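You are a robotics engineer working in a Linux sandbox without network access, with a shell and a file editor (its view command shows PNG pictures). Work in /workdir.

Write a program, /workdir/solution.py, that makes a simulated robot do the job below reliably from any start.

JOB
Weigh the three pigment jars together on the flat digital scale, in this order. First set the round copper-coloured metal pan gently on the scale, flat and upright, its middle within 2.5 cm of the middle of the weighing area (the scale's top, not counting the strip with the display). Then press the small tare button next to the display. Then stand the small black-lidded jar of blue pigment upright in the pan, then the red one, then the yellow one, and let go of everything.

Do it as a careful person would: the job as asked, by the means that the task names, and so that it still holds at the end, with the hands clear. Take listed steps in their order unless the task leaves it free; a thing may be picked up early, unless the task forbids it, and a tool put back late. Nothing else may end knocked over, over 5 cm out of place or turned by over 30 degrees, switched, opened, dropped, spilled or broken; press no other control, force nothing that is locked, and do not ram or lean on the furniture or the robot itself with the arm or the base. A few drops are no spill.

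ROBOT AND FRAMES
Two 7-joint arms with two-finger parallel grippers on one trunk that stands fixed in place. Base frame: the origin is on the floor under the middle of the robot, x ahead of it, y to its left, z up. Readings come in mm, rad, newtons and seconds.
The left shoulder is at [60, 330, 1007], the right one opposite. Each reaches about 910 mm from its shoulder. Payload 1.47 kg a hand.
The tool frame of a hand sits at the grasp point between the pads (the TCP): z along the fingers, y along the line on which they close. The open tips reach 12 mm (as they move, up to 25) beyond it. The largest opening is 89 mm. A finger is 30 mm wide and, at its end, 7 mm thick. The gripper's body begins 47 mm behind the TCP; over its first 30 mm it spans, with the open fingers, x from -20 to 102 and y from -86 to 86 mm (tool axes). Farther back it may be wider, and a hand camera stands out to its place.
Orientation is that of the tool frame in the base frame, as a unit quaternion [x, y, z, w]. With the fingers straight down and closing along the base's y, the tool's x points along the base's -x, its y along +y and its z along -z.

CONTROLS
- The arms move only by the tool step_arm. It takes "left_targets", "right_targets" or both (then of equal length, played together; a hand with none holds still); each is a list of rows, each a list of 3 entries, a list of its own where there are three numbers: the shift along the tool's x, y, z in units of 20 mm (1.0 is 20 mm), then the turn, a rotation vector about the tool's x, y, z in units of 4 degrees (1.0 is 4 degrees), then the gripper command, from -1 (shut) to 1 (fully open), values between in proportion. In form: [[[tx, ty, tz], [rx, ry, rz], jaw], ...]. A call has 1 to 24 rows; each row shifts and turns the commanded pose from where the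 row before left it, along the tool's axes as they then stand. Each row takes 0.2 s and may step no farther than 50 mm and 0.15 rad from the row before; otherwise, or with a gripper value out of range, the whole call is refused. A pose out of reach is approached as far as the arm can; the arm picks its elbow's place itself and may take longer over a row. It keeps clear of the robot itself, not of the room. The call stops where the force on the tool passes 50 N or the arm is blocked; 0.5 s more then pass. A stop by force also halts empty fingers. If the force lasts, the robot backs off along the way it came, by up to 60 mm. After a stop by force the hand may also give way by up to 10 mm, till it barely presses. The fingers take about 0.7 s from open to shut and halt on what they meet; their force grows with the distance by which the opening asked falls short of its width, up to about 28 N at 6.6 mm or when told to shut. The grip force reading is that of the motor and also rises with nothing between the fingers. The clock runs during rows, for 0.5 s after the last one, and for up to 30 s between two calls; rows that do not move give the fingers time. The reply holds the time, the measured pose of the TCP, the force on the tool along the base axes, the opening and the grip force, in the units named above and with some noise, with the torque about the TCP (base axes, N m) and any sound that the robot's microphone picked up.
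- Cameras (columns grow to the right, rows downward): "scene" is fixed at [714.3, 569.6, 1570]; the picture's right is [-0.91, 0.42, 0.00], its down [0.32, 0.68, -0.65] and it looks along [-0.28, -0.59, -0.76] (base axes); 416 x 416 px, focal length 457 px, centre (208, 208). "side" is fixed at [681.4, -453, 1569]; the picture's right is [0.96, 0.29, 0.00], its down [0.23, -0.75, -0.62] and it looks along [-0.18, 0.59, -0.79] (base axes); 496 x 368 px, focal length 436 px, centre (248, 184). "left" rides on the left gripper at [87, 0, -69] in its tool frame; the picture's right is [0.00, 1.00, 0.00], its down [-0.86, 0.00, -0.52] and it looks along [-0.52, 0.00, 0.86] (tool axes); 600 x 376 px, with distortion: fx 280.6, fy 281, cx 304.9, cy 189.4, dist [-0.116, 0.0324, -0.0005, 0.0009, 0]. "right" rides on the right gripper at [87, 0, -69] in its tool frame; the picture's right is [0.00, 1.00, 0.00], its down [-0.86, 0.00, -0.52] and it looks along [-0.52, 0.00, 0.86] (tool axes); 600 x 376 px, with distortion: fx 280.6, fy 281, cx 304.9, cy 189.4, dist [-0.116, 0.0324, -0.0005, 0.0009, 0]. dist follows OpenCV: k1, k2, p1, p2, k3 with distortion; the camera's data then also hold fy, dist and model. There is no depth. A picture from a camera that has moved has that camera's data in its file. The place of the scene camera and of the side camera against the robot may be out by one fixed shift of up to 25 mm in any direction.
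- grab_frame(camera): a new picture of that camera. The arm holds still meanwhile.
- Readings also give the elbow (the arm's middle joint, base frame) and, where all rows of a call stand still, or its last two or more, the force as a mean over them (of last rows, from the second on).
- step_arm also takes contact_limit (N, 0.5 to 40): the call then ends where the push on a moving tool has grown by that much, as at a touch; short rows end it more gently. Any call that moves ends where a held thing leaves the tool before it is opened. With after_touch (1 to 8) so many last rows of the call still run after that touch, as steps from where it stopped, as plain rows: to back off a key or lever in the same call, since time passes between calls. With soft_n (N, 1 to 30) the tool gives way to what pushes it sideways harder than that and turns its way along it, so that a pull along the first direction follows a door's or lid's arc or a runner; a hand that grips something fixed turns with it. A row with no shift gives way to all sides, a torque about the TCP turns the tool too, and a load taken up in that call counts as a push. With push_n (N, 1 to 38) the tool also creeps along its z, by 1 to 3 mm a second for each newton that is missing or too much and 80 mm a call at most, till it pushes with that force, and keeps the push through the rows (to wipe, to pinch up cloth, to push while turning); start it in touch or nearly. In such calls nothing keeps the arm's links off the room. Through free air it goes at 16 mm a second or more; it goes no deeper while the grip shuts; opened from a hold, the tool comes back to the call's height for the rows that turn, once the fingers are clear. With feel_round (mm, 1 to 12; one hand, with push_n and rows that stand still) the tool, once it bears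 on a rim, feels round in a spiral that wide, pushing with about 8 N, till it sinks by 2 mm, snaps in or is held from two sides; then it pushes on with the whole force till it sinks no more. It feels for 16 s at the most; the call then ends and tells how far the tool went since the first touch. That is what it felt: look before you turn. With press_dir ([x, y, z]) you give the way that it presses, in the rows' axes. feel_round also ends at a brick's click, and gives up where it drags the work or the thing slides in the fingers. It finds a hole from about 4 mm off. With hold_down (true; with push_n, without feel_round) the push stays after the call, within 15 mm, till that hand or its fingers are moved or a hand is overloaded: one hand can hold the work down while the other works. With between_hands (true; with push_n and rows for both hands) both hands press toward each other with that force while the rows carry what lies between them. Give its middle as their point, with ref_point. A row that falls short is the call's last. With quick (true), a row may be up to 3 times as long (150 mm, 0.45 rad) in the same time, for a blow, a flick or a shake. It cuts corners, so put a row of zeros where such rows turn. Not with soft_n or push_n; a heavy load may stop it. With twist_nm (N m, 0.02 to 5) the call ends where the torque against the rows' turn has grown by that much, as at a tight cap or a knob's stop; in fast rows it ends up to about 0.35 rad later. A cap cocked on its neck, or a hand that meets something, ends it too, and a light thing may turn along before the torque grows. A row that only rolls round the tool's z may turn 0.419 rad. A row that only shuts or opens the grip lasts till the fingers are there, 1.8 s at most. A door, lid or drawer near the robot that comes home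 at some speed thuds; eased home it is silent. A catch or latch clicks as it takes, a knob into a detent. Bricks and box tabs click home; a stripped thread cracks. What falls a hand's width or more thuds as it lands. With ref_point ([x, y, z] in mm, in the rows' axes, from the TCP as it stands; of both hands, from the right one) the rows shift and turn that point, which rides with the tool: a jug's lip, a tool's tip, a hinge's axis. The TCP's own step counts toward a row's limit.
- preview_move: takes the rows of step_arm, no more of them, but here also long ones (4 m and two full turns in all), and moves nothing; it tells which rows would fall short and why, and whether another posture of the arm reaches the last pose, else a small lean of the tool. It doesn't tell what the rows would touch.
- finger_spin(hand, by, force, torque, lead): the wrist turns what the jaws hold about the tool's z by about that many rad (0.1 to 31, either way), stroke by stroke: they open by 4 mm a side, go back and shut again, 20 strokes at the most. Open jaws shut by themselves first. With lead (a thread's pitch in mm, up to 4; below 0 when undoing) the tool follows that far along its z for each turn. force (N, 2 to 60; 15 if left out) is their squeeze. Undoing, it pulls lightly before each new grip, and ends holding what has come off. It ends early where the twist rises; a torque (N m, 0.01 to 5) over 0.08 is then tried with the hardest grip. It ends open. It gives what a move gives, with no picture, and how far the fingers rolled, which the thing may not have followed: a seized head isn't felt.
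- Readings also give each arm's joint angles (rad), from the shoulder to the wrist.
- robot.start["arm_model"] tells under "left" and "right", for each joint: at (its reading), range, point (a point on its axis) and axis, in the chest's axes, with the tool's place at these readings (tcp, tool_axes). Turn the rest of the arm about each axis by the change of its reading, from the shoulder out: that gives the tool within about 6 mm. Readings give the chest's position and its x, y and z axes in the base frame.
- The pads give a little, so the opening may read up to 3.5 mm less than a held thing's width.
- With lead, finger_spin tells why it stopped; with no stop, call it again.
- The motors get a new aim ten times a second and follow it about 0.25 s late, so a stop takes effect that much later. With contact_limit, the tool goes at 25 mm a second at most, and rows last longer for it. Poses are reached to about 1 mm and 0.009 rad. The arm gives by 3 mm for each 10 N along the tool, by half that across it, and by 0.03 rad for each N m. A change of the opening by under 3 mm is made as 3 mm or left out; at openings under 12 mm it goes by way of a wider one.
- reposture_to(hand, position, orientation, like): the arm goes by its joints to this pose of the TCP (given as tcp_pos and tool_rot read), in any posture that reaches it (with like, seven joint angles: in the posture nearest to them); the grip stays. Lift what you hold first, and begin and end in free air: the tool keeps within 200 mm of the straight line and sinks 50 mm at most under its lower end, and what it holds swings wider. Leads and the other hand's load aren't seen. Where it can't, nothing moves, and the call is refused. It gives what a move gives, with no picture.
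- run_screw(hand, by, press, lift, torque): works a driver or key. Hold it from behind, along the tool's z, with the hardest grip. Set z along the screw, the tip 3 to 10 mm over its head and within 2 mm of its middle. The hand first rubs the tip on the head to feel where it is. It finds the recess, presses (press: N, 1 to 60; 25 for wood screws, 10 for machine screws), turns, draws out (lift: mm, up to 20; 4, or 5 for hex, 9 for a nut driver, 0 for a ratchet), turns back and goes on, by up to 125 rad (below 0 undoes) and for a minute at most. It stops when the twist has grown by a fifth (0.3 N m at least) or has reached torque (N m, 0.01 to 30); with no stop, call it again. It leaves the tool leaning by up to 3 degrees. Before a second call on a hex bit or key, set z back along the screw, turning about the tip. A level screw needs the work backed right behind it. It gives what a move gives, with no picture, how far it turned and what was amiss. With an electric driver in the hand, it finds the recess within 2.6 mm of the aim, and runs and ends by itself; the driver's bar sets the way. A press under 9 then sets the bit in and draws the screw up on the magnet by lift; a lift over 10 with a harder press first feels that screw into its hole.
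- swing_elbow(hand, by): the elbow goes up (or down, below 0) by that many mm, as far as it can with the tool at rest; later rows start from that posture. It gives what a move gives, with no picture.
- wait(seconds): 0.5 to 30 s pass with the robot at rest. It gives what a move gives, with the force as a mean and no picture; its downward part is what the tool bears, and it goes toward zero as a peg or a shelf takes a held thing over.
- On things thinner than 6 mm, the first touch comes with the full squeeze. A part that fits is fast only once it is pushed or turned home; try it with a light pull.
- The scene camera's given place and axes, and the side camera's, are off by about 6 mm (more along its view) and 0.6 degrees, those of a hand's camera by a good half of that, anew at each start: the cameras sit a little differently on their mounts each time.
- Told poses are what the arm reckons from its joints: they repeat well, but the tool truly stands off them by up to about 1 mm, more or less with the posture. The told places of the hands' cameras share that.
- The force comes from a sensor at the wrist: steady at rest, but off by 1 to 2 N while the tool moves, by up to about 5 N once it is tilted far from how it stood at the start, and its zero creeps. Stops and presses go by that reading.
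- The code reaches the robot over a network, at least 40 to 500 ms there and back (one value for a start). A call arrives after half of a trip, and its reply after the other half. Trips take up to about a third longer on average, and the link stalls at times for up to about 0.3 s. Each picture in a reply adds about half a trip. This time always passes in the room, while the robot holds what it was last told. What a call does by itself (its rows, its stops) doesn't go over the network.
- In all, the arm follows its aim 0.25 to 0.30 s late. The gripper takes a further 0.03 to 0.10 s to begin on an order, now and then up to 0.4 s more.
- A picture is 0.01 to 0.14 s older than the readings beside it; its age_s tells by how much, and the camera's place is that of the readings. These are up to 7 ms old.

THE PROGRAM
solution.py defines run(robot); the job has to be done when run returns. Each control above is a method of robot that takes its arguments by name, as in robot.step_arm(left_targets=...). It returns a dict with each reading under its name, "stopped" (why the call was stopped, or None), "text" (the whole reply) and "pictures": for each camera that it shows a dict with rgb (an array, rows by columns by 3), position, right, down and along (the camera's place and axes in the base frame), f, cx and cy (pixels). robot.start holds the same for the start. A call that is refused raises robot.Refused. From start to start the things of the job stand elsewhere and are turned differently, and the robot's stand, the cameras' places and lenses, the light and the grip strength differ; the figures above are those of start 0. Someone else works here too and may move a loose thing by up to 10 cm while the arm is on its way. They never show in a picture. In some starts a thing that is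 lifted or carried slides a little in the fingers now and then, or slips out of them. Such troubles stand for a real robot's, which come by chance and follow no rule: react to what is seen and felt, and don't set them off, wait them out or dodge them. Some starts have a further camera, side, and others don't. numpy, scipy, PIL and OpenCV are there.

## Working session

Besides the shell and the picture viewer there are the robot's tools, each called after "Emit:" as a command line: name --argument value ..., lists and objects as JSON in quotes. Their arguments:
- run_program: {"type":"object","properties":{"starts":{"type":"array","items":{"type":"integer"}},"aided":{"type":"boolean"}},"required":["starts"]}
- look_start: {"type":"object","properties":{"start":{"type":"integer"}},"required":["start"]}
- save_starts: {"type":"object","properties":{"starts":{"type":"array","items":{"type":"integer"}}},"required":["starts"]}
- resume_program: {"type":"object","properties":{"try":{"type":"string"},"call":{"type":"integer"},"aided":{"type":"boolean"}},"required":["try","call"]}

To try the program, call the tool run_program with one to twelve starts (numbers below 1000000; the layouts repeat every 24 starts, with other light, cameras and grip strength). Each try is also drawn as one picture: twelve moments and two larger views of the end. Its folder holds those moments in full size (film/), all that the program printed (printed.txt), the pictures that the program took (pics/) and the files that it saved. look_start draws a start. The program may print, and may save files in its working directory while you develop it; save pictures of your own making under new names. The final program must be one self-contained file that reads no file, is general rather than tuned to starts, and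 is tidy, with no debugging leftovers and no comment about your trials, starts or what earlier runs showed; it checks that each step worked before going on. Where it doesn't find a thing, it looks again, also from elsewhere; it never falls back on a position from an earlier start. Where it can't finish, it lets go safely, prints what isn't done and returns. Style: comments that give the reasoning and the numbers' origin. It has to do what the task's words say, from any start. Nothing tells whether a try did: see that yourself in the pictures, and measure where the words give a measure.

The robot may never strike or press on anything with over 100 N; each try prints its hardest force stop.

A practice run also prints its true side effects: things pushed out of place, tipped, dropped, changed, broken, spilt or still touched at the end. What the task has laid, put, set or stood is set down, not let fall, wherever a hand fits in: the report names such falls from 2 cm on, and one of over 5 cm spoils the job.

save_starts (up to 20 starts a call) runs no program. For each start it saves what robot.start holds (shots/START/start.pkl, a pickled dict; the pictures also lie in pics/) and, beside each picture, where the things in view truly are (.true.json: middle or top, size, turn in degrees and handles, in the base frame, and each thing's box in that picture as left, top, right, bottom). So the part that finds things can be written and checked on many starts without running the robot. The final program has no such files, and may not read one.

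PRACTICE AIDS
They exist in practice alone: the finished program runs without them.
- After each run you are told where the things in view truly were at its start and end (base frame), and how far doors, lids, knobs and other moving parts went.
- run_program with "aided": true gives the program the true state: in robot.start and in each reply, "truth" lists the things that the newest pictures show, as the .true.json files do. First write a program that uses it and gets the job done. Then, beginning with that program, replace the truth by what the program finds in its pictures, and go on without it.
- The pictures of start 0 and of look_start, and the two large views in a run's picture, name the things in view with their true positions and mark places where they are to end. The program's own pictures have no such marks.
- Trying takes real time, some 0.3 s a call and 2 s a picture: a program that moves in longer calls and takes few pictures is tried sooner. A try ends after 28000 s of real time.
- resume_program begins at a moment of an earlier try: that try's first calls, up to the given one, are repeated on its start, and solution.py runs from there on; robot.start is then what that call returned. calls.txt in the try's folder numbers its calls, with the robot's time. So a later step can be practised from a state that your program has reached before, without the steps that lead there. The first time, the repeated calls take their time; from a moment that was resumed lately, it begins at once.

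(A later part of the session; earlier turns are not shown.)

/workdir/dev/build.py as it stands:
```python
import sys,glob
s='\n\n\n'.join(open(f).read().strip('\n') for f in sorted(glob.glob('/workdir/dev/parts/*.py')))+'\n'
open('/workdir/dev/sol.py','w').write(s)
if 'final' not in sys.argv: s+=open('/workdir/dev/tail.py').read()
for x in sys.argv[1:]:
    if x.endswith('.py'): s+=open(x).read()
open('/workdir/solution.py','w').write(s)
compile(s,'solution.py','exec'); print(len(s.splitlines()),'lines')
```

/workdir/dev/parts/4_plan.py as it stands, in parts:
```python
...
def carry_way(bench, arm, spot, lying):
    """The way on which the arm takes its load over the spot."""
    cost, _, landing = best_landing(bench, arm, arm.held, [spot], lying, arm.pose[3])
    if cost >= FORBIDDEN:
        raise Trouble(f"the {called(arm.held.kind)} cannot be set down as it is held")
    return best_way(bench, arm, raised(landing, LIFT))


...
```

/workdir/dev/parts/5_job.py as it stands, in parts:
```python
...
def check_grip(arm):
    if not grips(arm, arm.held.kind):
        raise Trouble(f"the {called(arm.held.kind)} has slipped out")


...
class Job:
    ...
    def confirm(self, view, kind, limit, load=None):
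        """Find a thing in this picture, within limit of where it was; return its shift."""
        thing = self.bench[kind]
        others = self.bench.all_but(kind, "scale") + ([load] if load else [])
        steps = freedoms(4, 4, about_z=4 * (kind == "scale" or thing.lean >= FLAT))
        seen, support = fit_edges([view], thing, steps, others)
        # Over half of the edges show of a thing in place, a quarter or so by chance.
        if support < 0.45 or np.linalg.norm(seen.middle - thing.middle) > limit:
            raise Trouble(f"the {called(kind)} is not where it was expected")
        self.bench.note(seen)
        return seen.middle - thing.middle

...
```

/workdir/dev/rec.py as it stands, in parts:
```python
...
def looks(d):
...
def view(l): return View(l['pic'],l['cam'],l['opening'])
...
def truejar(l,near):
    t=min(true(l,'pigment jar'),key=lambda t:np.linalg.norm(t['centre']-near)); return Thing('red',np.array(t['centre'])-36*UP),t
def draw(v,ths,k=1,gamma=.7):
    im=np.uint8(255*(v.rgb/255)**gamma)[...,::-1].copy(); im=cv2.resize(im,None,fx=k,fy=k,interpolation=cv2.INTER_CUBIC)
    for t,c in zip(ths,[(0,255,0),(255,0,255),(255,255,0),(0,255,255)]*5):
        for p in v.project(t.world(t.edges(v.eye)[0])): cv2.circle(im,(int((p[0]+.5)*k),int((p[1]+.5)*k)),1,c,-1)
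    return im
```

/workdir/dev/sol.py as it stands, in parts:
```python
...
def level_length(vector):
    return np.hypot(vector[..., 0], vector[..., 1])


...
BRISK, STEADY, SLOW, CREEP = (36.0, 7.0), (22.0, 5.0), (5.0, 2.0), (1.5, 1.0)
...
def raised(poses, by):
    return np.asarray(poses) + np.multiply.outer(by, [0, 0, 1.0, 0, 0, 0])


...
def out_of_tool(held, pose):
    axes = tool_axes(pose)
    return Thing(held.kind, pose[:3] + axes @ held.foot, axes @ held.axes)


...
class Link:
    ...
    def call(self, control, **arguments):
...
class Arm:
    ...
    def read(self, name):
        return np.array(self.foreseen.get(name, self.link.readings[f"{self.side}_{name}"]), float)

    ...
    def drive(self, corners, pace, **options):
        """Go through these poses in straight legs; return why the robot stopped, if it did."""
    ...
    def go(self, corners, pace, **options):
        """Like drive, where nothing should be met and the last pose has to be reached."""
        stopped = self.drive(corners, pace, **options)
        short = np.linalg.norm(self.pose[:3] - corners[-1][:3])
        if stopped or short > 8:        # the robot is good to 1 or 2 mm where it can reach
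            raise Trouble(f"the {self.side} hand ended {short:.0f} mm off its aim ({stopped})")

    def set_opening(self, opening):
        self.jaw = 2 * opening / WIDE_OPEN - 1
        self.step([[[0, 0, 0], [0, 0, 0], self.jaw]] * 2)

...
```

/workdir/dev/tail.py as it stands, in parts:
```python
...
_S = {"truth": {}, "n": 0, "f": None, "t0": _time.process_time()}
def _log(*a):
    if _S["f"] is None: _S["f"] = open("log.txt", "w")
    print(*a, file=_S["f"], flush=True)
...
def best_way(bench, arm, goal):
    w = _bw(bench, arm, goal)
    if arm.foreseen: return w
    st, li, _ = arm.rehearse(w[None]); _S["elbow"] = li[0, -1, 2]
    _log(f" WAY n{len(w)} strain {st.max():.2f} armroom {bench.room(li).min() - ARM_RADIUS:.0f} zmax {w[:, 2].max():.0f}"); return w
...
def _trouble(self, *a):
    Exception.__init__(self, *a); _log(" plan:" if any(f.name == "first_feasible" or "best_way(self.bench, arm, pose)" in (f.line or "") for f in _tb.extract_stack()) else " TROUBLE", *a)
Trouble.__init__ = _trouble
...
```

```bash
cd /workdir/dev; cat mont.py; cat > t12.py <<'E'
from rec import *
import cv2
ims=[]
for d,n in [('013_start19',111),('012_start19',86),('012_start20',83),('013_start65',97),('012_start16',58),('013_start19',249)]:
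    L,table=looks('/workdir/runs/'+d); l=L[n]; v=view(l)
    j,t=truejar(l,l['pose'][:3]); print(d,n,l['pose'],l['opening'],t['centre'])
    im=draw(v,[j],2); im[cv2.resize(v.clear,None,fx=2,fy=2)<.5]//=2
    ims.append(im[150:752,300:900])
cv2.imwrite('a.png',np.vstack([np.hstack(ims[:3]),np.hstack(ims[3:])]))
E
python3 t12.py
```

```text
import sys,cv2,numpy as np,os
def mont(files,out,n=3,W=600,H=376):
    ims=[]
    for f in files:
        im=cv2.imread(f) if isinstance(f,str) else f
        k=min(W/im.shape[1],H/im.shape[0]); im=cv2.resize(im,None,fx=k,fy=k,interpolation=cv2.INTER_AREA if k<1 else cv2.INTER_CUBIC)[:H,:W]
        c=np.zeros((H,W,3),np.uint8); c[:im.shape[0],:im.shape[1]]=im
        if isinstance(f,str): cv2.putText(c,os.path.basename(f)[:-4],(4,14),0,0.5,(0,255,0),1)
        ims.append(c)
    while len(ims)%n: ims.append(np.zeros((H,W,3),np.uint8))
    cv2.imwrite(out,np.vstack([np.hstack(ims[i:i+n]) for i in range(0,len(ims),n)]))
if __name__=='__main__':
    n=int(sys.argv[2]);W=int(sys.argv[3]); mont(sys.argv[4:],sys.argv[1],n,W,int(W*376/600))
013_start19 111 [ 580.5  278.8  829.4 -129.9   20.     0.1] 88.8 [581.0, 278.0, 816.0]
012_start19 86 [ 579.7  278.4  829.2 -129.6   19.8   -0.1] 88.8 [581.0, 278.0, 816.0]
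012_start20 83 [374.5  40.9 828.7  20.2  10.1   0.3] 88.8 [375.0, 42.0, 816.0]
013_start65 97 [531.6  69.6 829.6  80.   -0.2  -0.3] 88.5 [531.0, 72.0, 816.0]
012_start16 58 [503.8 181.2 829.  100.1   9.8  -0.1] 88.8 [504.0, 183.0, 816.0]
013_start19 249 [754.1 154.4 829.6  20.   20.4   0. ] 88.8 [756.0, 154.0, 816.0]
```

View /workdir/dev/a.png

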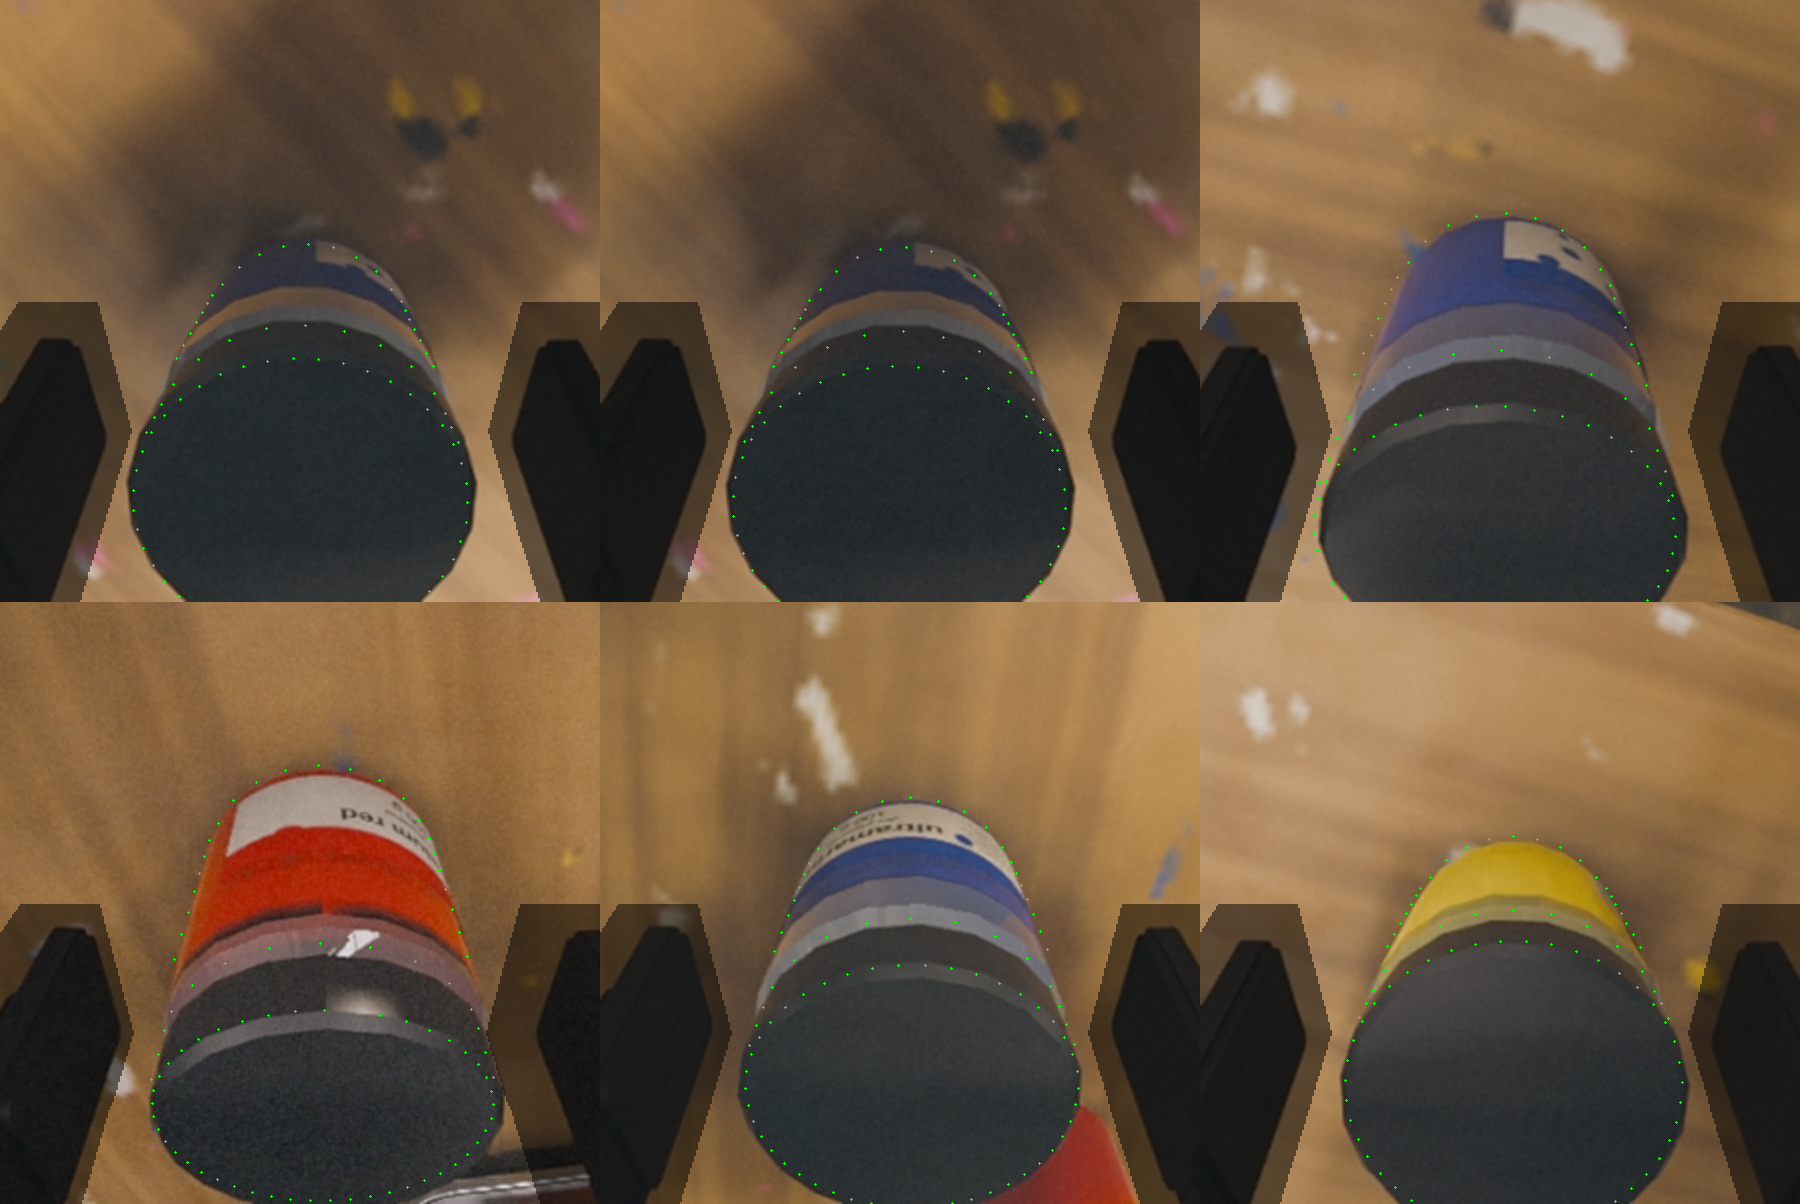

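```bash
cd /workdir/runs; sed -n 30,50p 013_start19/log.txt | cut -c1-150; echo; grep -n "HELD" 013_start41/log.txt | head; sed -n 30,62p 013_start41/log.txt | cut -c1-150
```

```text
 FIT pan n2 #29 sup 0.82 at [338.3 -29.6 779.4] shift [ 0.  -0.4  0. ] lean 0.0 err [-1.7 -0.6 -0.6] tilt 0
  #30 t65 wait r n0  [ 367.  -109.7  820.9   20.    -0.1    7.8] F[ 0.1 -0.1  0.3] T[2. 4. 1.] gap 39.9 G0.0 q[ 0.3 -0.1  0.2  2.6  0.3  0.6  0. ] 
  #31 t66 step r n2  [ 366.9 -110.3  820.9   20.    -0.3    7. ] F[ 0.2 -0.5  0.1] T[-80. -10.   4.] gap 5.3 G26.6 q[ 0.3 -0.1  0.2  2.6  0.2  0.6  0.
  HELD off(tool) [ 6.  1. -2.] 2
  #32 t68 step r n6  [ 367.1 -111.   843.1   20.    -0.2    8.3] F[ 0.3 -0.5 -8.3] T[-65. -16.   0.] gap 5.3 G26.9 q[ 0.3 -0.1  0.2  2.6  0.3  0.7  0.
  #33 t69 wait r n0  [ 367.1 -111.1  843.1   20.1   -0.1    8.2] F[ 0.   0.2 -8.7] T[-75. -18.   0.] gap 5.3 G27.3 q[ 0.3 -0.1  0.2  2.6  0.3  0.7  0.
 WAY n18 strain 0.00 armroom 209 zmax 862
  #34 t71 step r n2  [ 387.1 -115.4  843.2   18.5   -0.1    8. ] F[ 0.1  0.2 -8.5] T[-76. -17.   0.] gap 5.3 G27.1 q[ 0.3 -0.1  0.2  2.5  0.2  0.7  0.
  #35 t72 step r n2  [ 407.  -119.8  845.6   17.8   -0.4    8.1] F[ 0.2  0.4 -8.1] T[-80. -14.   1.] gap 5.3 G27.4 q[ 0.3 -0.   0.2  2.5  0.2  0.7  0.
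  #36 t73 step r n2  [ 426.3 -124.   845.8   16.8   -0.1    7.9] F[ 0.1  0.5 -8.3] T[-81. -15.   0.] gap 5.3 G27.1 q[0.3 0.  0.2 2.4 0.2 0.7 0. ] 
  #37 t74 step r n2  [ 446.3 -128.5  848.2   15.3    0.2    7.8] F[-0.1  0.3 -8.7] T[-79. -15.   0.] gap 5.3 G26.9 q[0.3 0.1 0.1 2.4 0.2 0.7 0. ] 
  #38 t76 step r n2  [ 466.  -132.3  848.2   14.3   -0.3    8. ] F[-0.1  0.3 -9. ] T[-81. -10.   1.] gap 5.3 G26.5 q[0.3 0.1 0.1 2.3 0.2 0.7 0. ] 
  HELD off(tool) [6. 1. 3.] 2
  #39 t77 step r n3  [ 486.1 -136.5  857.8   12.9   -0.3    7.8] F[ 0.   0.5 -8.5] T[-75.  -8.   2.] gap 2.6 G25.4 q[0.3 0.1 0.1 2.2 0.2 0.8 0. ] 
 plan: the pan has slid in the fingers
  #40 t80 step r n12 12.0 [ 486.7 -137.   827.1   12.8   -0.3    7.8] F[-0.2 -0.3 -7.3] T[-75.  -8.   1.] gap 3.3 G25.7 q[0.3 0.2 0.1 2.2 0.2 0.7 0. ]
  #41 t82 step r n2  [ 485.9 -137.4  826.9   12.8   -0.3    7.9] F[0.2 0.3 0.3] T[-4.  4.  1.] gap 39.9 G0.1 q[0.3 0.2 0.1 2.2 0.2 0.7 0. ] 
  #42 t87 step r n21  [ 430.  -469.1 1150.8  -70.2   10.     0.2] F[0.2 0.4 0.3] T[-4.  5. -1.] gap 39.9 G0.1 q[-0.2 -0.3 -0.1  1.9 -0.2  1.5  1. ] 
  #43 t90 step l n14  [ 573.5  189.2 1089.5  -14.6   -0.2   -0.1] F[0.1 0.2 0. ] T[-4.  2.  0.] gap 88.8 G0.0 q[-0.1  0.2  0.4  1.4 -0.1  1.5  0.1] 
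  TRUTH warmer pan [475.0, -52.0, 810.0] 0
  #45 t93 step l n6  [ 654.7  211.2 1121.   -14.8   30.1   -0.2] F[-0.6  1.2 -1. ] T[-20. -14.  -2.] gap 88.8 G0.1 q[-0.2  0.   0.4  1.8  0.   0.8 -0.

47:  HELD off(tool) [ 0. -2. 16.] 4
50:  HELD off(tool) [ 0.  0. 10.] 1
85:  HELD off(tool) [-1. -0. -3.] 2
98:  HELD off(tool) [-0. -1. -0.] 0
 FIT pan n2 #29 sup 1.00 at [ 324.8 -120.5  779.5] shift [-0.6 -0.1  0. ] lean 0.0 err [-0.2 -1.5 -0.5] tilt 0
  #30 t67 wait r n0  [310.9 -36.9 822.2  10.    0.2  -8.3] F[ 0.3  0.  -0.2] T[ 0.  5. -1.] gap 39.5 G0.0 q[ 0.6  0.   0.3  2.4 -0.2  0.8  0.9] 
  #31 t69 step r n2  [311.2 -36.6 822.1  10.    0.2  -6.9] F[-2.4  0.8  0.6] T[71. 22.  0.] gap 8.0 G21.2 q[ 0.6  0.   0.3  2.5 -0.2  0.7  0.8] 
  #32 t71 step r n6  [311.4 -36.2 844.1   9.9   0.1  -7.8] F[-0.1  0.3 -8.7] T[72. 11.  0.] gap 8.0 G21.4 q[ 0.6 -0.   0.3  2.4 -0.1  0.8  0.8] 
  #33 t72 wait r n0  [310.7 -36.5 844.6   9.9  -0.   -8.1] F[-0.2 -0.1 -8.5] T[77. 10.  0.] gap 8.0 G22.1 q[ 0.6 -0.   0.3  2.4 -0.1  0.8  0.8] 
 WAY n18 strain 0.00 armroom 108 zmax 863
  #34 t74 step r n2  [332.2 -38.8 845.4   9.9  -0.   -8.2] F[ 0.   0.1 -8.7] T[75. 12.  0.] gap 8.0 G21.8 q[ 0.5  0.   0.3  2.4 -0.2  0.8  0.8] 
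  #35 t75 step r n2  [350.4 -40.4 846.   10.    0.2  -7.8] F[ 0.2  0.2 -8.7] T[72. 16.  0.] gap 8.0 G21.3 q[ 0.5  0.   0.3  2.4 -0.2  0.8  0.8] 
  #36 t76 step r n2  [372.2 -43.2 848.7  10.   -0.1  -7.6] F[ 0.2  0.2 -8.5] T[74. 16.  0.] gap 8.0 G21.5 q[ 0.5  0.1  0.3  2.3 -0.2  0.8  0.7] 
  #37 t77 step r n2  [391.6 -45.9 848.4   9.9  -0.   -8.1] F[ 0.1  0.  -8.4] T[75. 14.  0.] gap 8.0 G22.2 q[ 0.5  0.1  0.3  2.3 -0.2  0.9  0.7] 
  #38 t78 step r n3  [411.2 -46.8 857.6  10.    0.2  -7.8] F[ 0.   0.2 -8.8] T[72. 14. -1.] gap 8.0 G22.3 q[ 0.5  0.1  0.3  2.2 -0.2  0.9  0.7] 
  #39 t80 step r n2  [433.  -50.  858.5  10.    0.   -7.7] F[ 0.   0.1 -8.7] T[74. 12.  0.] gap 8.0 G22.1 q[ 0.5  0.2  0.2  2.1 -0.2  0.9  0.7] 
  #40 t81 step r n2  [452.6 -52.2 859.8   9.9   0.1  -7.4] F[-0.1 -0.3 -8.8] T[80. 13.  0.] gap 8.0 G21.9 q[ 0.4  0.2  0.2  2.1 -0.2  0.9  0.6] 
  #41 t82 step r n2  [472.2 -53.9 861.2   9.9   0.1  -7.4] F[ 0.   0.  -8.9] T[77. 12.  0.] gap 7.2 G22.2 q[ 0.4  0.3  0.2  2.  -0.2  0.9  0.6] 
  #42 t83 step r n2  [493.3 -56.7 861.5   9.9   0.1  -7.4] F[-0.3  0.3 -8.9] T[70.  9.  0.] gap 7.2 G21.8 q[ 0.4  0.3  0.2  2.  -0.2  0.9  0.6] 
  #43 t84 step r n2  [513.  -58.  863.3   9.9   0.1  -7.4] F[-0.2  0.2 -8.8] T[72.  9.  0.] gap 7.2 G22.3 q[ 0.4  0.4  0.2  1.9 -0.2  1.   0.6] 
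  #44 t85 step r n2  [533.9 -60.7 862.3   9.8   0.2  -7.5] F[ 0.7 -0.1 -9.3] T[74. 19. -1.] gap 7.2 G22.2 q[ 0.4  0.4  0.2  1.8 -0.2  1.   0.5] 
  HELD off(tool) [ 0. -2. 16.] 4
  #45 t86 step r n2  [554.  -62.5 862.8   9.9   0.2  -7.5] F[ 0.1  0.7 -8.5] T[53. 14.  0.] gap 9.5 G22.5 q[ 0.4  0.5  0.2  1.7 -0.2  1.   0.5] 
 plan: the pan has slid in the fingers
  HELD off(tool) [ 0.  0. 10.] 1
  #46 t88 step r n13 12.0 [554.1 -62.3 851.    9.9   0.3  -7.7] F[ 0.3 -0.4 -6.5] T[65. 14. -1.] gap 7.5 G21.5 q[ 0.4  0.5  0.2  1.8 -0.2  1.   0.5] s
  #47 t90 step r n2  [553.6 -62.5 851.1  10.4   0.1  -7.3] F[-0.1 -0.2  0.1] T[2. 0. 1.] gap 40.5 G0.1 q[ 0.4  0.5  0.2  1.8 -0.2  1.   0.5] 
  #48 t94 step r n20  [ 428.1 -469.5 1150.4  -70.2   10.2    0. ] F[0.1 0.4 0.2] T[-4.  2. -1.] gap 40.5 G0.0 q[-0.1 -0.3 -0.2  1.9 -0.2  1.5  1. ] 
  #49 t98 step l n14  [ 573.3  189.5 1090.1  -14.8    0.1   -0.1] F[-0.1  0.2 -0.1] T[-4. -2.  0.] gap 88.8 G0.0 q[-0.   0.2  0.3  1.4 -0.1  1.5  0.1]
  TRUTH warmer pan [568.0, -148.0, 828.0] 0
  #51 t100 step l n6  [ 655.   211.1 1121.2  -14.8   29.9    0.1] F[ 0.2 -0.2 -0.3] T[5. 0. 3.] gap 88.8 G0.1 q[-0.1  0.1  0.3  1.7  0.   0.8 -0.1] 
  #53 t103 step l n9  [ 373.9  240.2 1148.6  -14.7   29.9   -0.1] F[ 0.6  0.1 -0.3] T[1. 4. 0.] gap 88.8 G0.1 q[-0.  -0.9  0.2  2.4  0.2  1.1 -0.2] 
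  #55 t107 step l n13  [ 454.3  270.7 1140.8   65.2   20.1   -0. ] F[0.2 0.2 0. ] T[-1.  0.  0.] gap 88.8 G0.1 q[-0.8 -0.5  0.8  1.9  0.   1.5  1.2] 
  #57 t110 step l n7  [ 430.2  470.6 1149.1   70.1    9.8   -0. ] F[ 0.2 -0.2 -0.1] T[ 3.  1. -1.] gap 88.8 G0.0 q[-0.8 -0.4  0.4  1.9  0.   1.5  0.8]
  #59 t112 step r n2  [ 428.5 -469.2 1150.3  -70.2   10.1    0.1] F[ 0.1 -0.3  0.3] T[6. 2. 1.] gap 88.8 G0.0 q[-0.1 -0.3 -0.2  1.9 -0.2  1.5  1. ] 
  #60 t115 step r n14  [ 573.8 -190.1 1089.6   14.7   -0.     0. ] F[ 0.2 -0.2  0.3] T[ 3.  3. -1.] gap 88.8 G0.0 q[ 0.2  0.2  0.   1.4 -0.   1.5  0. 
  #62 t117 step r n6  [ 653.9 -210.8 1120.5   14.9   29.9   -0.1] F[0.1 0.1 0.1] T[-1.  3.  0.] gap 88.8 G0.0 q[ 0.2  0.  -0.   1.7  0.   0.8 -0.1] 
```

```bash
cd /workdir/runs; grep -n -B6 -A8 "HELD.* [0-9][0-9]$" 012_start17/log.txt | cut -c1-150 | head -40; for d in 0[01]*; do [ -f $d/log.txt ] && grep -H "HELD" $d/log.txt | awk '{s=$0; gsub(/.*\[/,"",s); gsub(/\]/,"",s); split(s,a," "); if (a[3]+0>4 || a[3]+0<-6) print}' ; done | head -40
```

```text
30- FIT pan n2 #29 sup 0.97 at [ 324.2 -121.2  780. ] shift [-1.6 -0.5  0. ] lean 0.0 err [-0.8 -2.2  0. ] tilt 0
31-  #30 t70 wait r n0  [310.6 -36.7 822.5  10.    0.1  -7.8] F[-0.5  0.   0.3] T[ 1. -6.  2.] gap 39.6 q[ 0.5  0.   0.4  2.5 -0.2  0.8  0.9] 
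32-  #31 t71 step r n2  [310.4 -35.7 822.2  10.   -0.4  -6.8] F[-0.6 -0.4  0.1] T[82. 22.  0.] gap 7.1 q[ 0.5  0.   0.4  2.5 -0.1  0.7  0.8] 
33-  #32 t74 step r n6  [310.6 -36.1 844.1  10.   -0.1  -8. ] F[-0.8 -0.1 -8.7] T[76.  3.  0.] gap 7.1 q[ 0.5 -0.   0.4  2.4 -0.1  0.8  0.8] 
34-  #33 t75 wait r n0  [310.6 -35.8 844.2  10.   -0.   -8.1] F[-0.2 -0.5 -8.5] T[82. 10.  0.] gap 7.1 q[ 0.5 -0.   0.4  2.4 -0.1  0.8  0.8] 
35- WAY n18 strain 0.00 armroom 110 zmax 898
36:  HELD off(tool) [ -4. -15.  50.] 17
37-  #34 t80 step r n20  [654.4 -71.6 896.6  10.1  -0.3  -6.5] F[-0.3 -0.6 -6.8] T[35. -3. -2.] gap 10.4 q[ 0.3  0.7  0.2  1.2 -0.3  1.3  0.4] 
38- FIT pan n4 #35 sup 0.44 at [ 663.6 -156.5  852.2] shift [-2.9 -0.1 -2. ] lean 3.9 err [ 2.5 -8.1 49.1] tilt 17
39-  #36 t83 step r n2  [653.1 -74.9 895.9  10.1  -0.6  -6.9] F[-0.3  0.  -6.4] T[40. -5.  2.] gap 10.9 q[ 0.3  0.7  0.2  1.2 -0.3  1.3  0.4] 
40-  HELD off(tool) [ 1. -2. 30.] 0
41-  #37 t86 step r n11 12.0 [654.1 -72.5 852.    9.9  -0.5  -6.7] F[-1.5 -0.4 -3.5] T[ 34. -20.  -9.] gap 7.1 q[ 0.3  0.8  0.2  1.3 -0.3  1.2  0.4] 
42-  #38 t88 step r n24 12.0 [653.9 -72.6 852.    9.8  -0.6  -6.9] F[-1.2 -0.5 -3.2] T[ 34. -10.  -7.] gap 7.1 q[ 0.3  0.8  0.2  1.3 -0.3  1.2  0.4] s
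43-  #39 t90 step r n2  [653.9 -72.6 852.    9.8  -0.6  -6.9] F[-0.4 -0.4  0.3] T[ 6. -6.  1.] gap 40.0 q[ 0.3  0.8  0.2  1.3 -0.3  1.2  0.4] 
44-  #40 t92 step r n7  [652.4 -73.4 905.    9.7  -0.3  -6.5] F[-0.7 -0.4 -0.1] T[ 4. -9.  1.] gap 40.0 q[ 0.3  0.7  0.2  1.2 -0.2  1.3  0.4] 
009_start4/log.txt:  HELD off(tool) [-6.  1. 38.] 0
009_start4/log.txt:  HELD off(tool) [-6.  0. 35.] 0
010_start4/log.txt:  HELD off(tool) [-0.  1.  7.] 0
011_start1/log.txt:  HELD off(tool) [-11. 102.  97.] 90
011_start1/log.txt:  HELD off(tool) [-6.  1. 27.] 4
011_start1/log.txt:  HELD off(tool) [-5. -0. 29.] 0
011_start1/log.txt:  HELD off(tool) [-72. 123.  76.] 90
011_start13/log.txt:  HELD off(tool) [34. 80. 97.] 90
011_start13/log.txt:  HELD off(tool) [-54.   9.  10.] 90
011_start13/log.txt:  HELD off(tool) [100. -55.  97.] 90
011_start3/log.txt:  HELD off(tool) [ 60. 120. 121.] 90
011_start3/log.txt:  HELD off(tool) [-53. -11.  11.] 90
011_start7/log.txt:  HELD off(tool) [-53.  -1.  11.] 90
011_start7/log.txt:  HELD off(tool) [-69.  -4. 123.] 90
011_start7/log.txt:  HELD off(tool) [26. 79. 97.] 90
012_start16/log.txt:  HELD off(tool) [ 4. -0. 23.] 0
012_start17/log.txt:  HELD off(tool) [ -4. -15.  50.] 17
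012_start17/log.txt:  HELD off(tool) [ 1. -2. 30.] 0
012_start19/log.txt:  HELD off(tool) [-18.   1.  21.] 1
013_start19/log.txt:  HELD off(tool) [-1.  0. 17.] 0
013_start19/log.txt:  HELD off(tool) [-42. -13. 109.] 0
013_start41/log.txt:  HELD off(tool) [ 0. -2. 16.] 4
013_start41/log.txt:  HELD off(tool) [ 0.  0. 10.] 1
```

```bash
cd /workdir/dev; python3 - <<'E'
import re
p='parts/5_job.py'; s=open(p).read()
s=s.replace('''        # Over half of the edges show of a thing in place, a quarter or so by chance.
        if support < 0.45 or np.linalg.norm(seen.middle - thing.middle) > limit:''','''        # Up to a quarter of the edges agree by chance. From close by, a lid's facets are
        # coarser than the fit allows for and the hand shades the jar, so less is asked there.
        least = 0.3 if np.linalg.norm(view.eye - thing.middle) < 140 else 0.45
        if support < least or np.linalg.norm(seen.middle - thing.middle) > limit:''')
open(p,'w').write(s)
p='tail.py'; s=open(p).read()
s=s.replace('''any(f.name == "first_feasible" or "best_way(self.bench, arm, pose)" in (f.line or "") for f in _tb.extract_stack())''','''any(f.name == "first_feasible" for f in _tb.extract_stack())''')
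open(p,'w').write(s)
E
cat > sab2.py <<'E'

# ===== sabotage: one thing is let fall once, then the job goes on =====
_put = Job.put
def _sab_put(self, arm, spot, lying):
    if "victim" not in _S:
        rng = np.random.default_rng(int(abs(self.bench["pan" if arm.held.kind != "pan" else "scale"].foot[1] * 1000)))
        _S["victim"] = rng.choice(["pan", "blue", "red", "yellow"], p=_P); _S["r"] = rng.uniform(*((70, 190) if _S["victim"] == "pan" else (45, 115)))
    if arm.held.kind == _S["victim"] and not _S.get("done") and spot[2] > self.bench.table + 5:
        _S["done"] = True
        way = carry_way(self.bench, arm, spot, lying)
        mid = spot if arm.held.kind == "pan" else self.bench["pan"].foot
        fine = np.vstack([np.linspace(a, b, 8)[1:] for a, b in zip(way, way[1:])])
        k = next((i for i, p in enumerate(fine) if level_length(out_of_tool(arm.held, p).middle - mid) < _S["r"]), len(fine) - 1)
        arm.go([*way[:k // 7 + 1], fine[k]], arm.pace)
        _log(" DROP", _S["victim"], round(_S["r"]), out_of_tool(arm.held, arm.pose).foot)
        arm.set_opening(20 if arm.held.kind == "pan" else 64); arm.link.call("wait", seconds=1); arm.set_opening(0); check_grip(arm)
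    return _put(self, arm, spot, lying)
Job.put = _sab_put
_P = [0.25, 0.25, 0.25, 0.25]
E
python3 - <<'E'
import numpy as np
# eye to jar distance at grasp and hover
for h in (0,65): print(np.hypot(87,69+14+h))
E
python3 build.py sab2.py; cat show.py
```

```text
120.24142381059865
171.67702234137218
1658 lines
import sys,re,glob
pat=sys.argv[2] if len(sys.argv)>2 else 'TROUBLE|HELD|MOVE|cpu|sound|Error'
for d in sorted(glob.glob('/workdir/runs/'+sys.argv[1])):
    print('==',d.split('/')[-1])
    for l in open(d+'/log.txt'):
        if re.search(pat,l):
            l=re.sub(r' +',' ',l.rstrip()); l=re.sub(r'stopped in row (\d+) \(\w+ hand\): the force on the tool changed.*',r'touch\1',l); l=re.sub(r' T\[.*?\]','',l)
            print(l[:int(sys.argv[3]) if len(sys.argv)>3 else 200])
```

```bash
cd /workdir/dev; python3 - <<'E'
p='sab2.py'; s=open(p).read()
s=s.replace('''arm.link.call("wait", seconds=1); arm.set_opening(0)''','''arm.drive([raised(arm.pose, 45)], SLOW); arm.set_opening(0)''')
open(p,'w').write(s)
E
python3 build.py sab2.py
```

```text
1658 lines
```

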